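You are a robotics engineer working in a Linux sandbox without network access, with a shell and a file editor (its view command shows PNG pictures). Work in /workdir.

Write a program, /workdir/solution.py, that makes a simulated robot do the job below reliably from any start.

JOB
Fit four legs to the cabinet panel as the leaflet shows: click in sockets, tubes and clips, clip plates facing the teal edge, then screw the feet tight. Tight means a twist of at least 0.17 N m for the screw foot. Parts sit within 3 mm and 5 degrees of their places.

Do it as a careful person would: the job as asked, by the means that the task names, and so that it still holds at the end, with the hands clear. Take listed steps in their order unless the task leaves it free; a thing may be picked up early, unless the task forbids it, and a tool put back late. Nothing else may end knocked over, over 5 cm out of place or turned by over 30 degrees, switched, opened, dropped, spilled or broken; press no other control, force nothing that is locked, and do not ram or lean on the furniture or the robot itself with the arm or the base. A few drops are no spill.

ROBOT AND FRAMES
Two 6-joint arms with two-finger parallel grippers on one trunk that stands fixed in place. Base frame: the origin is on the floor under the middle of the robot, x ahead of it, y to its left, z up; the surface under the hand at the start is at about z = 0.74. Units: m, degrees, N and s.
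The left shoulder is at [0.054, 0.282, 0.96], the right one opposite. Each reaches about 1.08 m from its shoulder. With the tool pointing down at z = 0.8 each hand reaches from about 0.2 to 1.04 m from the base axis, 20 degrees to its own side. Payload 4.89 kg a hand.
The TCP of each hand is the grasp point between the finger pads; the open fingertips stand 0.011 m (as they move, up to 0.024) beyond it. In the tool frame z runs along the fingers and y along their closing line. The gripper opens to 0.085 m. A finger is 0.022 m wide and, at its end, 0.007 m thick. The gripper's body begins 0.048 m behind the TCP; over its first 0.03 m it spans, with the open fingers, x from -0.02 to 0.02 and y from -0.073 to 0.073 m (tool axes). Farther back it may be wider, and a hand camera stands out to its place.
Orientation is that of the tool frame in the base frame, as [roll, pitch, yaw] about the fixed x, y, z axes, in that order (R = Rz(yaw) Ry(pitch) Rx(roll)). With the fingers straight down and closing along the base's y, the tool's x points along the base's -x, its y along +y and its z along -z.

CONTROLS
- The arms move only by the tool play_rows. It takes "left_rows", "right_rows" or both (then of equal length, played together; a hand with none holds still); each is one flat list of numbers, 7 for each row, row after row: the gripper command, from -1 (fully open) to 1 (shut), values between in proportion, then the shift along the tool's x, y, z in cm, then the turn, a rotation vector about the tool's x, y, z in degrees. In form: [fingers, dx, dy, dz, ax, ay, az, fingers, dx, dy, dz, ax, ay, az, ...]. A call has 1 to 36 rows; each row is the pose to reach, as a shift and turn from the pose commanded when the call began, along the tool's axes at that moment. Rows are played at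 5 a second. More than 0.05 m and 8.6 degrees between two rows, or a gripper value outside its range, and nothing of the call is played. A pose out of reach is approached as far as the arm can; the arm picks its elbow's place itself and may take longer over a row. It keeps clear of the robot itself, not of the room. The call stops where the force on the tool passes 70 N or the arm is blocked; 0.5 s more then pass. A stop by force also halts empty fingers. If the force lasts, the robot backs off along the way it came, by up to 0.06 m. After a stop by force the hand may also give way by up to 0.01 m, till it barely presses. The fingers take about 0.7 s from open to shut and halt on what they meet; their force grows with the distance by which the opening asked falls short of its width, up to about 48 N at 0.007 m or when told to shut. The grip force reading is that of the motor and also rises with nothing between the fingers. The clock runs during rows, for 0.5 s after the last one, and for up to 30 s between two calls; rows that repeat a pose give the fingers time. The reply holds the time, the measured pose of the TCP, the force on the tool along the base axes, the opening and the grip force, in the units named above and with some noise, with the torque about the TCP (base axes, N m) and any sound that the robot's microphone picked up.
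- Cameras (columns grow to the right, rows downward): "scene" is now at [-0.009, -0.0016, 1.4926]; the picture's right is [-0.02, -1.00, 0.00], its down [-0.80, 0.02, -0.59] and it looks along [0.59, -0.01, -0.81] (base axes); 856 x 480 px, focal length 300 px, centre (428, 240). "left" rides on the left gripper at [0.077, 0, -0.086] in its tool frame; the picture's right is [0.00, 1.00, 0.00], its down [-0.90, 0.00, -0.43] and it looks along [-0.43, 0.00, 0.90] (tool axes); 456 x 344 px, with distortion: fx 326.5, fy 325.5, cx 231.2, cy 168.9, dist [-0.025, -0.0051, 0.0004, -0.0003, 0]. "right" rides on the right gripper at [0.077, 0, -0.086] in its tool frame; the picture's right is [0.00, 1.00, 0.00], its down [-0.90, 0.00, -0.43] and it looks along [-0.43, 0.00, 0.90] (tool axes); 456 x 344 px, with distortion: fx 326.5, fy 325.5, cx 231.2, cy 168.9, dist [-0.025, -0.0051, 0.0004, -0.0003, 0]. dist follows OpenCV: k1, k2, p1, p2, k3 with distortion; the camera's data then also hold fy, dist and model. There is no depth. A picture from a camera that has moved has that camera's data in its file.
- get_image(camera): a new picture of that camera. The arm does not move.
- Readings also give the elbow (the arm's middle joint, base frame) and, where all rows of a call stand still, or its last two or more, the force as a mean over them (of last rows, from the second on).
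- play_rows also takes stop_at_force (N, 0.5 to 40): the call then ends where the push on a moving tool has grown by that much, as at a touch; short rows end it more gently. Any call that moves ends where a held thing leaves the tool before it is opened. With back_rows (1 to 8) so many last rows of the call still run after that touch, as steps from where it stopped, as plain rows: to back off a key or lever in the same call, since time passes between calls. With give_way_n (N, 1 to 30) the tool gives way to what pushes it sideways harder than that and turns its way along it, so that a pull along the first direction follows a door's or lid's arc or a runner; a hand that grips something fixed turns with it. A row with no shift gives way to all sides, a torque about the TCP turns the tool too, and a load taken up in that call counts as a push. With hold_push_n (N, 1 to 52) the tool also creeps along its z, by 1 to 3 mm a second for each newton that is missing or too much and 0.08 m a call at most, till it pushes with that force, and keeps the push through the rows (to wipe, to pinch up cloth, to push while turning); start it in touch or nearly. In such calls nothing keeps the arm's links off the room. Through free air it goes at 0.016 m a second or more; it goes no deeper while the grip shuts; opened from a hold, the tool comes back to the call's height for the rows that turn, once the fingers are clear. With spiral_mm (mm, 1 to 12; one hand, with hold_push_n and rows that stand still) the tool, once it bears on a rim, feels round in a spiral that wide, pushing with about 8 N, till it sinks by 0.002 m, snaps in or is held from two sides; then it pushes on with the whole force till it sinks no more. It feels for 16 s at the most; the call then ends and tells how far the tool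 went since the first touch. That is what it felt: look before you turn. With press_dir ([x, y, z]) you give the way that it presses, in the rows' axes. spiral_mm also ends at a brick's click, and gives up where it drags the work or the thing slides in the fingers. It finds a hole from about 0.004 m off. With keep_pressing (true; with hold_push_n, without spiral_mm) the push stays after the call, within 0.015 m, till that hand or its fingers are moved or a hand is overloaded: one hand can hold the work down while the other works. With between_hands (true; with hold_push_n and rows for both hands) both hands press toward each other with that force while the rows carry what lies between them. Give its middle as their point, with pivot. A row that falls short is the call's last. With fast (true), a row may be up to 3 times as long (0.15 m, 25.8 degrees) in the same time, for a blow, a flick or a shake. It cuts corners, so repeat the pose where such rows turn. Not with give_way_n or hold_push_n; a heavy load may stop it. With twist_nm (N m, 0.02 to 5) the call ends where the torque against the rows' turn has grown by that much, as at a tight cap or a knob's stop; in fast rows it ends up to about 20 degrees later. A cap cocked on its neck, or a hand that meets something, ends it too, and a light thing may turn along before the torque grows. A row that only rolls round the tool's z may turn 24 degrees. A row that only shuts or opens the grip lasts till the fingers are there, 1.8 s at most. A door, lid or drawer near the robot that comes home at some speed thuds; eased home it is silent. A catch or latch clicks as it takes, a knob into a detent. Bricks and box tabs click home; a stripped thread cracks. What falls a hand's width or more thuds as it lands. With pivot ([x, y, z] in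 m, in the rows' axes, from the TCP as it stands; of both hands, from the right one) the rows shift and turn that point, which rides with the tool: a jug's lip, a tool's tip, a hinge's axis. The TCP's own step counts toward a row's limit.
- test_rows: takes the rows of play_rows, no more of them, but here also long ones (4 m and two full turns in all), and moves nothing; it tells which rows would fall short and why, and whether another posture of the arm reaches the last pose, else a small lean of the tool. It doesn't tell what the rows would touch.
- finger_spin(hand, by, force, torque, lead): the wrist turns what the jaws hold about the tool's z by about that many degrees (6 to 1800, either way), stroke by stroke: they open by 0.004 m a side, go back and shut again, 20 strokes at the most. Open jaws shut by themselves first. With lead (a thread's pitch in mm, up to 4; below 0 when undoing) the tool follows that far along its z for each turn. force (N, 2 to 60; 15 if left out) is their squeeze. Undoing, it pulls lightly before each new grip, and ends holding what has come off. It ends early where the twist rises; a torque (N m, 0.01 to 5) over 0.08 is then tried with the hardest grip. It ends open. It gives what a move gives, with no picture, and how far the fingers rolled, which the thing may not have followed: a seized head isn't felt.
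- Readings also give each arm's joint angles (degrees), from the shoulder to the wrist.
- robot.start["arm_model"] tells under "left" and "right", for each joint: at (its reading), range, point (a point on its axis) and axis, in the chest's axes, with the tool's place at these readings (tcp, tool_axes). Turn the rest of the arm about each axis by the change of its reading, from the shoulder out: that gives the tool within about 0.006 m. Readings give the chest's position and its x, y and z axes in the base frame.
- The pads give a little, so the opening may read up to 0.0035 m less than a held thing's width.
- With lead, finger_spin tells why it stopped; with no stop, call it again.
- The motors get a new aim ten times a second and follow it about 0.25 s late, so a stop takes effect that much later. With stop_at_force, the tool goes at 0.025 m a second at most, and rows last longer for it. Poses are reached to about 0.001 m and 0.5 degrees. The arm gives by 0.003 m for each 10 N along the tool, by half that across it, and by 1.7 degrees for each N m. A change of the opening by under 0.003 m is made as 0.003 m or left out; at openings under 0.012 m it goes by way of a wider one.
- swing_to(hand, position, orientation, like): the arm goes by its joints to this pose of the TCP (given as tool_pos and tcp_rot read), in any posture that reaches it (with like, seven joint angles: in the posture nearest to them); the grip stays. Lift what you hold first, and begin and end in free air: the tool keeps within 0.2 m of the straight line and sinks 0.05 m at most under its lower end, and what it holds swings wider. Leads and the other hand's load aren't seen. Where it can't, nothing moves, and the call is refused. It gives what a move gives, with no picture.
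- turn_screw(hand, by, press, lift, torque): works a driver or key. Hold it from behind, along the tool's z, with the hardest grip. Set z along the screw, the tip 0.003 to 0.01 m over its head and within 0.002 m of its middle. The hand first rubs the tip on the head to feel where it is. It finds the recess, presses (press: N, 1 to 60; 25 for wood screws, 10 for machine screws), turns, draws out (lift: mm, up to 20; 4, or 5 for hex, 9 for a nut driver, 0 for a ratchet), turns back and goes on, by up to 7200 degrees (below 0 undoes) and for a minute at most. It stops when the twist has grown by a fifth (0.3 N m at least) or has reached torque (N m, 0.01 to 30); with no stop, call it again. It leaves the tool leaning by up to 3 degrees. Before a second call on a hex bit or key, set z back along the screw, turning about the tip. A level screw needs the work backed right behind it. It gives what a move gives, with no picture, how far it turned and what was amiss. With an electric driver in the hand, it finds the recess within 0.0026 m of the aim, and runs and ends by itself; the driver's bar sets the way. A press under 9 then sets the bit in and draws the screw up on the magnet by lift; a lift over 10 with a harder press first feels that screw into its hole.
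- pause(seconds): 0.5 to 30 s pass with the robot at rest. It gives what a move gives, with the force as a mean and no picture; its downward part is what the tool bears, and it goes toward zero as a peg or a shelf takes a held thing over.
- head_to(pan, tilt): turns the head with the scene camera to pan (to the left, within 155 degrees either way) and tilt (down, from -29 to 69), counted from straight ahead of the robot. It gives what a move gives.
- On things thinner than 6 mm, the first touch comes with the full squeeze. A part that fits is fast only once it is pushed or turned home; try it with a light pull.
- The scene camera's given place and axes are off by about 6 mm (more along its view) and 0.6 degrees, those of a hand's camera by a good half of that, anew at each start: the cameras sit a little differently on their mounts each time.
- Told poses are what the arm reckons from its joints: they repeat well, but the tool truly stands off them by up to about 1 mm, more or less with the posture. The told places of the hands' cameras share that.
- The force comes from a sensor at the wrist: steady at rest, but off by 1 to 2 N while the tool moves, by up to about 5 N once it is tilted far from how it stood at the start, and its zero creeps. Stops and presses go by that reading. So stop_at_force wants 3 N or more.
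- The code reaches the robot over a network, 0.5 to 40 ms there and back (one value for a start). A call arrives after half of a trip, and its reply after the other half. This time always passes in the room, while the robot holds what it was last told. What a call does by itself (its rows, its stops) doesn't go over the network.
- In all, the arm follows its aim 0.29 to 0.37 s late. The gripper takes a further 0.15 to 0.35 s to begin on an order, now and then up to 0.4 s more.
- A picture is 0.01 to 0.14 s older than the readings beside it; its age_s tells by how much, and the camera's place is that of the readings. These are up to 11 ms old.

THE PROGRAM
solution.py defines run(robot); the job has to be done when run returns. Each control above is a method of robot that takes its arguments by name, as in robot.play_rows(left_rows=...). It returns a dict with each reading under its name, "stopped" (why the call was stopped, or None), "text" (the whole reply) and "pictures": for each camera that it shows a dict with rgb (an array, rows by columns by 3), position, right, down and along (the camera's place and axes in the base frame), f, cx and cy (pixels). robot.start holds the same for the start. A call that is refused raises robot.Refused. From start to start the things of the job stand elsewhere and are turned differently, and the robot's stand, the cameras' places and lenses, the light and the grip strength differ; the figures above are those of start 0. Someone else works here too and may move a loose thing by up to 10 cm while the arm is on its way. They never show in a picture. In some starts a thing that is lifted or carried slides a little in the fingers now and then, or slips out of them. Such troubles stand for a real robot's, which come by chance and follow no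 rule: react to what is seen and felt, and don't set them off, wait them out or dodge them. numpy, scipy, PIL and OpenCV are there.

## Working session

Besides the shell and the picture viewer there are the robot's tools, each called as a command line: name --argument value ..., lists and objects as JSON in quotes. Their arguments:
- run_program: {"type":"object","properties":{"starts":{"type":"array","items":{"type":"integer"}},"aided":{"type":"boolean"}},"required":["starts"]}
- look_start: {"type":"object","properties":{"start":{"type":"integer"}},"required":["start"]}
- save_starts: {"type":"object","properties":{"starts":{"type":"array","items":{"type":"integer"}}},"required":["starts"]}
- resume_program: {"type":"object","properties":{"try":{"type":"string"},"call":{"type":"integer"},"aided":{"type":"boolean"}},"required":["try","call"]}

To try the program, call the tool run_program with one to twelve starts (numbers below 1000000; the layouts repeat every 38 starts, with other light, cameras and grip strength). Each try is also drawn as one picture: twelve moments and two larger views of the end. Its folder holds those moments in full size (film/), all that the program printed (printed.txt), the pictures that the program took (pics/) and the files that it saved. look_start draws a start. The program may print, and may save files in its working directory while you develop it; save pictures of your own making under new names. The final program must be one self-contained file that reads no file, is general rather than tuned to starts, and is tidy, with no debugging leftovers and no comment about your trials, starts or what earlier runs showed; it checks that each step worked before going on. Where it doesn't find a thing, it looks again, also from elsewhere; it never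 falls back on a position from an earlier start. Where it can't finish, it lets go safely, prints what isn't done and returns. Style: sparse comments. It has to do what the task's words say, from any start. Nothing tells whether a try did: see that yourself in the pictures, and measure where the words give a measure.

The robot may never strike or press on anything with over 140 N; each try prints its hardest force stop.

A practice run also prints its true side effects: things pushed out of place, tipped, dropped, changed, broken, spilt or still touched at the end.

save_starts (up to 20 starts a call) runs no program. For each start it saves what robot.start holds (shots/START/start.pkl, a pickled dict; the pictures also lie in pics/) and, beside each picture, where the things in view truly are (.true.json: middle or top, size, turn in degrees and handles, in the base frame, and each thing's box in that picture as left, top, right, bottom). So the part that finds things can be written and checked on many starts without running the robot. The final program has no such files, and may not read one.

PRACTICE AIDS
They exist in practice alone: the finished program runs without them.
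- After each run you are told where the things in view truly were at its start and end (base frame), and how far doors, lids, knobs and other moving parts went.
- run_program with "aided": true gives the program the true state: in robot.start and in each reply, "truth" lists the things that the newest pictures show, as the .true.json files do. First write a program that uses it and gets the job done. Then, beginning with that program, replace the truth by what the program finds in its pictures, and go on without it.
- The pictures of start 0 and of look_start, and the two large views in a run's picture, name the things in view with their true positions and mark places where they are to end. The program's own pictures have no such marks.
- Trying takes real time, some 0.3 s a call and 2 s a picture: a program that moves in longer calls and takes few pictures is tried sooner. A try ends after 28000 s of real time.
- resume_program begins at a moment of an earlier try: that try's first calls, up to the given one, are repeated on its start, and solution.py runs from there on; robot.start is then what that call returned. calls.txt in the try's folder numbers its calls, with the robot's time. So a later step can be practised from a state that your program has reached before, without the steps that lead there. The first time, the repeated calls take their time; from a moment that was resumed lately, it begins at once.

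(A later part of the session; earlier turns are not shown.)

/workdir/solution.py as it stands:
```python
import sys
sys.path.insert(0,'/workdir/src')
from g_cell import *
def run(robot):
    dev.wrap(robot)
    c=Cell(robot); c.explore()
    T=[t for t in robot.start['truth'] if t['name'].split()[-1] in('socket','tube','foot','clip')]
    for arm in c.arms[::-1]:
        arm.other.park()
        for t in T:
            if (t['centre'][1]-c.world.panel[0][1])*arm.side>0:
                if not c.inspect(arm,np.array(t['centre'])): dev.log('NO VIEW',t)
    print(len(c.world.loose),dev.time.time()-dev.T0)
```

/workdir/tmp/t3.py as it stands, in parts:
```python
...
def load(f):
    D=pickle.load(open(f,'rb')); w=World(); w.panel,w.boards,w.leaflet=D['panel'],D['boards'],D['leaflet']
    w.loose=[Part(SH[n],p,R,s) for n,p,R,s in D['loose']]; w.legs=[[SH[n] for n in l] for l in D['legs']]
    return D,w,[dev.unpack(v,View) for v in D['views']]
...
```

```bash
cd /workdir; ls runs; ls runs/014*; sed -n 1,200p exp_lib.py | cut -c1-220 | head -90; python - <<'E'
import json,glob,numpy as np
P=[]
for s in range(38):
    T=json.load(open(glob.glob(f'shots/{s}/pics/*scene*.true.json')[0]))['things']
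    pan=np.array([t for t in T if 'panel' in t['name']][0]['centre'])
    for t in T:
        if t['name'].split()[-1] in('socket','tube','foot','clip'): P.append(np.r_[np.array(t['centre'])[:2]-pan[:2],t['centre'][:2]])
P=np.array(P);P[:,1]=abs(P[:,1]);P[:,3]=abs(P[:,3]); print(np.percentile(P,[0,1,5,50,95,99,100],axis=0).round(3))
import pickle; S=pickle.load(open('shots/0/start.pkl','rb')); print(S['arm_model']['left']['range'])
E
```

```text
002_start1
004_start0
005_start0
006_start0
007_start0
008_start0
009_start6
010_start0
010_start1
010_start11
010_start2
010_start5
010_start7
011_start6
012_start6
013_start6
014_start6
015_start11
016_start0
016_start1
016_start12
016_start14
016_start2
016_start22
016_start3
016_start30
016_start32
016_start34
016_start5
016_start7
calls.txt
film
film.png
pics
printed.txt
solution.py
import sys,time,pickle
sys.path.insert(0,'/workdir/src')
from a_old import *
class Arm:
    def __init__(s,rig,name):
        s.rig,s.name,s.w=rig,name,OPEN
        st=rig.robot.start
        s.kin=Kinematics(st['arm_model'][name],np.array(st['chest position']))
    def rd(s,k): return s.rig.state[s.name+'_'+k]
    @property
    def p(s): return np.array(s.rd('tool_pos'))
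    @property
    def R(s): return Rotation.from_euler('xyz',s.rd('tcp_rot'),degrees=True).as_matrix()
    def follow(s,poses,**o):
        poses=list(poses)
        while poses:
            p0,R0=s.p,s.R; rows=[]
            while poses and len(rows)<36*7:
                p,R=poses[0]; w=turn_of(R0.T@R)
                if rows and np.linalg.norm(w)>165: break
                rows+=[1-2*s.w/OPEN,*(R0.T@(p-p0)*100),*w]; poses.pop(0)
            r=s.rig.call('play_rows',**{s.name+'_rows':[float(x) for x in rows]},**o)
            if r['stopped']: break
        return r
    def line(s,p,R=None,step=0.04,hold=0,**o):
        p=np.array(p,float);p0,R0=s.p,s.R; R=R0 if R is None else R; w=turn_of(R0.T@R)
        n=int(max(np.linalg.norm(p-p0)/step,np.linalg.norm(w)/8))+1
        return s.follow([(p0+(p-p0)*t,R0@turn(w*t)) for t in list(np.arange(1,n+1)/n)+[1]*hold],**o)
    def swing(s,p,R):
        q0=s.kin.inverse(s.p,s.R)[0][0]; q1,m=s.kin.inverse(p,R); q1=q1[0]
        assert m[0]>0,(q1,m)
        n=2
        while True:
            P,RR,_=s.kin.forward(q0+np.linspace(0,1,n+1)[:,None]*(q1-q0))
            if np.linalg.norm(np.diff(P,axis=0),axis=1).max()<0.045 and np.linalg.norm(turn_of(RR[1:]@RR[:-1].transpose(0,2,1)),axis=1).max()<8: break
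            n+=1
        return s.follow(zip(P[1:],RR[1:]))
    def grip(s,w,n=1):
        s.w=w; return s.follow([(s.p,s.R)]*n)
    def pic(s): return s.rig.robot.get_image(camera=s.name)['pictures'][s.name]
    def campose(s,tgt,al,dist,up):
        al=unit(al); dn=np.array(up,float); dn=unit(dn-al*(dn@al))
        C=unit(np.array([[0,1,0],[-0.902,0,-0.431],[-0.431,0,0.902]]))
        R=np.array([np.cross(dn,al),dn,al]).T@C
        return np.array(tgt)-al*dist-R@np.array([0.077,0,-0.086]),R
    def st(s,t=''):
        r=s.rig.state
        extra=[l for l in r['text'].split('\n') if not l.startswith(('left_','right_','chest','head','clock','left joints','right joints'))]
        print(t,r['clock'],s.rd('tool_pos'),s.rd('tcp_rot'),'F',s.rd('ft_force'),'T',s.rd('wrist_torque'),'w',s.rd('opening'),s.rd('gripper_force'),'|',r['stopped'],'|',extra)
class Rig:
    def __init__(s,robot):
        s.robot=robot; s.state=robot.start; s.L=Arm(s,'left'); s.R=Arm(s,'right')
    def call(s,n,**k):
        s.state=getattr(s.robot,n)(**k); return s.state
[[-0.196  0.125  0.244  0.09 ]
 [-0.173  0.168  0.289  0.099]
 [-0.146  0.197  0.336  0.168]
 [ 0.018  0.357  0.499  0.345]
 [ 0.171  0.477  0.653  0.495]
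 [ 0.242  0.536  0.741  0.566]
 [ 0.312  0.581  0.777  0.62 ]]
[[-170.0, 170.0], [-95.0, 112.0], [0.0, 0.0], [2.0, 164.0], [-66.0, 273.0], [-170.0, 170.0], [-175.0, 175.0]]
```

```bash
cd /workdir; cut -c1-200 runs/014_start6/solution.py | head -60; grep -n "hold_push\|stop_at" runs/01[1-3]*/solution.py | cut -c1-220 | head -20; cut -c1-260 runs/014_start6/printed.txt | head -24
```

```text
import sys
sys.path.insert(0,'/workdir')
from exp_lib import *
def run(robot):
    g=Rig(robot); L,R=g.L,g.R
    def rows(A,p,Rm):
        q0=A.kin.inverse(A.p,A.R)[0][0]; q1,m=A.kin.inverse(p,Rm)
        P,RR,_=A.kin.forward(q0+np.linspace(0,1,7)[1:,None]*(q1[0]-q0))
        return m[0],[float(x) for p,r in zip(P,RR) for x in (-1,*(A.R.T@(p-A.p)*100),*turn_of(A.R.T@r))]
    R.swing([0.42,-0.55,1.1],DOWN)
    for x,y in ((0.3,0),(0.22,0),(0.18,0),(0.22,0.1),(0.25,0.2),(0.3,0.25),(0.22,-0.2),(0.25,0.4),(0.2,0.55),(0.7,-0.25)):
        for yaw in (0,90,180):
            m,r=rows(L,[x,y,0.8],yawed(yaw)@DOWN)
            t=time.time(); o=robot.test_rows(left_rows=r)
            print(x,y,yaw,round(m),{k:v for k,v in o.items() if k not in('text','pictures','truth')},'%.2f'%(time.time()-t))
    print(o['text'])
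runs/013_start6/solution.py:23:    R.line([*H,z-0.05],stop_at_force=5); short(R,'down')
runs/013_start6/solution.py:25:    rel(R,0.02,1,stop_at_force=4); short(R,'touch')
runs/013_start6/solution.py:34:    L.line([*H,z-0.05],stop_at_force=4); short(L,'down')
0.3 0 0 38 {'stopped': None, 'every row is in reach': ''} 0.06
0.3 0 90 38 {'stopped': None, 'every row is in reach': ''} 0.06
0.3 0 180 38 {'stopped': None, 'every row is in reach': ''} 0.07
0.22 0 0 33 {'stopped': None, 'every row is in reach': ''} 0.06
0.22 0 90 33 {'stopped': None, 'every row is in reach': ''} 0.06
0.22 0 180 33 {'stopped': None, 'left hand would fall short': 'row 6 (row 6: joint 6 at its end (1 is at the shoulder); short by 0.017 m and 55.0 degrees; another posture of the arm reaches the last pose)'} 0.11
0.18 0 0 31 {'stopped': None, 'every row is in reach': ''} 0.06
0.18 0 90 29 {'stopped': None, 'left hand would fall short': "row 6 (row 6: the arm would meet the robot's body; short by 0.035 m and 6.0 degrees; no clear posture reaches the last pose from here; it does with the tool turned by [0.0, 15.0, 0.0] degrees about 
0.18 0 180 31 {'stopped': None, 'every row is in reach': ''} 0.06
0.22 0.1 0 19 {'stopped': None, 'every row is in reach': ''} 0.07
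0.22 0.1 90 19 {'stopped': None, 'every row is in reach': ''} 0.06
0.22 0.1 180 19 {'stopped': None, 'every row is in reach': ''} 0.06
0.25 0.2 0 9 {'stopped': None, 'every row is in reach': ''} 0.06
0.25 0.2 90 9 {'stopped': None, 'every row is in reach': ''} 0.05
0.25 0.2 180 9 {'stopped': None, 'every row is in reach': ''} 0.06
0.3 0.25 0 9 {'stopped': None, 'every row is in reach': ''} 0.07
0.3 0.25 90 9 {'stopped': None, 'every row is in reach': ''} 0.06
0.3 0.25 180 3 {'stopped': None, 'left hand would fall short': 'row 6 (row 6: joint 6 at its end (1 is at the shoulder); short by 0.003 m and 12.0 degrees; another posture of the arm reaches the last pose)'} 0.10
0.22 -0.2 0 65 {'stopped': None, 'every row is in reach': ''} 0.07
0.22 -0.2 90 22 {'stopped': None, 'left hand would fall short': 'row 6 (row 6: the arm would meet the other arm; short by 0.012 m and 1.0 degrees; no clear posture reaches the last pose from here; it does with the tool turned by [-11.0, 11.0, 0.0] degrees abou
0.22 -0.2 180 58 {'stopped': None, 'every row is in reach': ''} 0.06
0.25 0.4 0 -4 {'stopped': None, 'left hand would fall short': "row 6 (row 6: the arm would meet the robot's body; short by 0.061 m and 0.0 degrees; another posture of the arm reaches the last pose)"} 0.07
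0.25 0.4 90 -4 {'stopped': None, 'left hand would fall short': "row 6 (row 6: the arm would meet the robot's body; short by 0.061 m and 15.0 degrees; another posture of the arm reaches the last pose)"} 0.08
0.25 0.4 180 -4 {'stopped': None, 'left hand would fall short': "row 6 (row 6: the arm would meet the robot's body; short by 0.061 m and 29.0 degrees; another posture of the arm reaches the last pose)"} 0.09
```

```bash
cd /workdir; sed -n 1,60p runs/013_start6/solution.py | cut -c1-200 | tail -42; grep -h "stopped\|left the\|slip" runs/00[4-9]*/printed.txt runs/01[1-3]*/printed.txt | cut -c1-250 | sed 's/.*| \(.*\) |.*/\1/' | sort | uniq -c | sort -rn | head -8
```

```text
    def rel(A,dz,n=2,a=0,**o):
        g.call('play_rows',**{A.name+'_rows':[1-2*A.w/OPEN,0,0,dz*100,0,0,a]*n},**o)
    H=np.array([0.401,-0.052])
    take(R,[0.4945,-0.345],0.7785,0.06)
    z=0.7785-0.752+0.839
    R.swing([*H,z+0.08],DOWN); R.line([*H,z+0.006],hold=1); R.line([*H,z+0.004],hold=1)
    R.line([*H,z-0.05],stop_at_force=5); short(R,'down')
    R.w=0.05; rel(R,0,1); rel(R,-0.019); R.w=0.033; rel(R,0,1); short(R,'narrow')
    rel(R,0.02,1,stop_at_force=4); short(R,'touch')
    for i in range(14):
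        rel(R,0.0015); short(R,'c%d'%i)
        if R.rd('ft_force')[2]>55 or 'snap' in g.state['text']: break
    rel(R,-0.02); R.w=0.06; rel(R,-0.04); R.line(R.p+[0,0,0.1]); R.pic()
    R.swing([0.45,-0.35,1.05],DOWN); truth('clip',H); t=truth('tube',H); H=np.array(t['centre'][:2])
    take(L,[0.575,0.42],0.803,0.075)
    z=0.803-0.754+0.839
    L.swing([*H,z+0.08],DOWN); L.line([*H,z+0.006],yawed(0)@DOWN,hold=1); L.line([*H,z+0.004],hold=1)
    L.line([*H,z-0.05],stop_at_force=4); short(L,'down')
    def roll(a,dz,**o):
        n=int(abs(a)/20+0.99); rows=[]
        for k in range(1,n+1): rows+=[1-2*L.w/OPEN,0,0,dz*100*k/n,0,0,a*k/n]
        g.call('play_rows',left_rows=rows,**o); print(L.rd('joint angles')[-1],end=' '); short(L,'roll%d'%a)
    def back():
        L.w=0.066; rel(L,0,1)
        j=L.rd('joint angles')[-1]
        for _ in range(3): roll(-160,0)
        L.w=0; rel(L,0,1)
    L.w=0.066; rel(L,0,1); roll(-160,0); L.w=0; rel(L,0,1)
    done=False
    for s in range(4):
        for _ in range(3):
            roll(160,0.003*160/360,twist_nm=0.15)
            if g.state['stopped']: done=True;break
        truth('foot',H)
        if done: break
        back()
    for i in range(30):
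        rel(L,0,3,a=3); short(L,'t')
        if 'heard' in g.state['text']: break
    truth('foot',H); truth('cab',H)
    L.w=OPEN; L.line(L.p+[0,0,0.1]); L.pic()
    print(time.time()-t0)
      2 the jaws are shut, and hold nothing
      2 stopped in row 10 (left hand): it sank and bears again, or is held from two sides; the commanded pose is now the measured one
      1 touch 56.5 [0.405, -0.0552, 0.8493] [179.9, -0.1, -179.9] F [0.3, 0.3, -0.4] T [-0.05, 0.04, 0.0] w 0.0296 50.6 | stopped in row 2 (right hand): the force on the tool changed by as much as was asked; the commanded pose now lies on the row's line, as 
      1 touch 26.8 [0.4765, 0.0976, 0.8078] [-180.0, -0.2, 179.7] F [-0.1, 0.7, 0.0] T [-0.1, -0.04, 0.01] w 0.0396 45.4 | stopped in row 1 (left hand): the force on the tool changed by as much as was asked; the commanded pose now lies on the row's line, as 
      1 touch 152.9 [0.4048, -0.0549, 0.8879] [-179.7, 0.1, 179.8] F [0.4, -0.1, 2.2] T [0.04, 0.08, 0.0] w 0.052 50.3 | stopped in row 1 (left hand): the force on the tool changed by as much as was asked; the commanded pose now lies on the row's line, as fa
      1 touch 140.3 [401.3 -52.1 839.5] 179.8 [0.5, 0.9, 1.2] [-0.14, 0.09, 0.0] 0.0328 [] stopped in row 1 (right hand): the force on the tool changed by as much as was asked; the commanded 
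      1 touch 11.5 [0.4056, -0.0553, 0.8031] [180.0, 0.0, 180.0] F [0.4, 1.8, -5.5] T [-0.14, 0.0, 0.03] w 0.0408 49.7 | stopped in row 1 (right hand): the force on the tool changed by as much as was asked; the commanded pose now lies on the row's line, as f
      1 touch 103.9 [0.4055, -0.0544, 0.8689] [-179.9, 0.0, -179.9] F [0.1, -0.4, 0.5] T [0.05, 0.0, 0.0] w 0.0388 50.1 | stopped in row 1 (right hand): the force on the tool changed by as much as was asked; the commanded pose now lies on the row's line, as 
```

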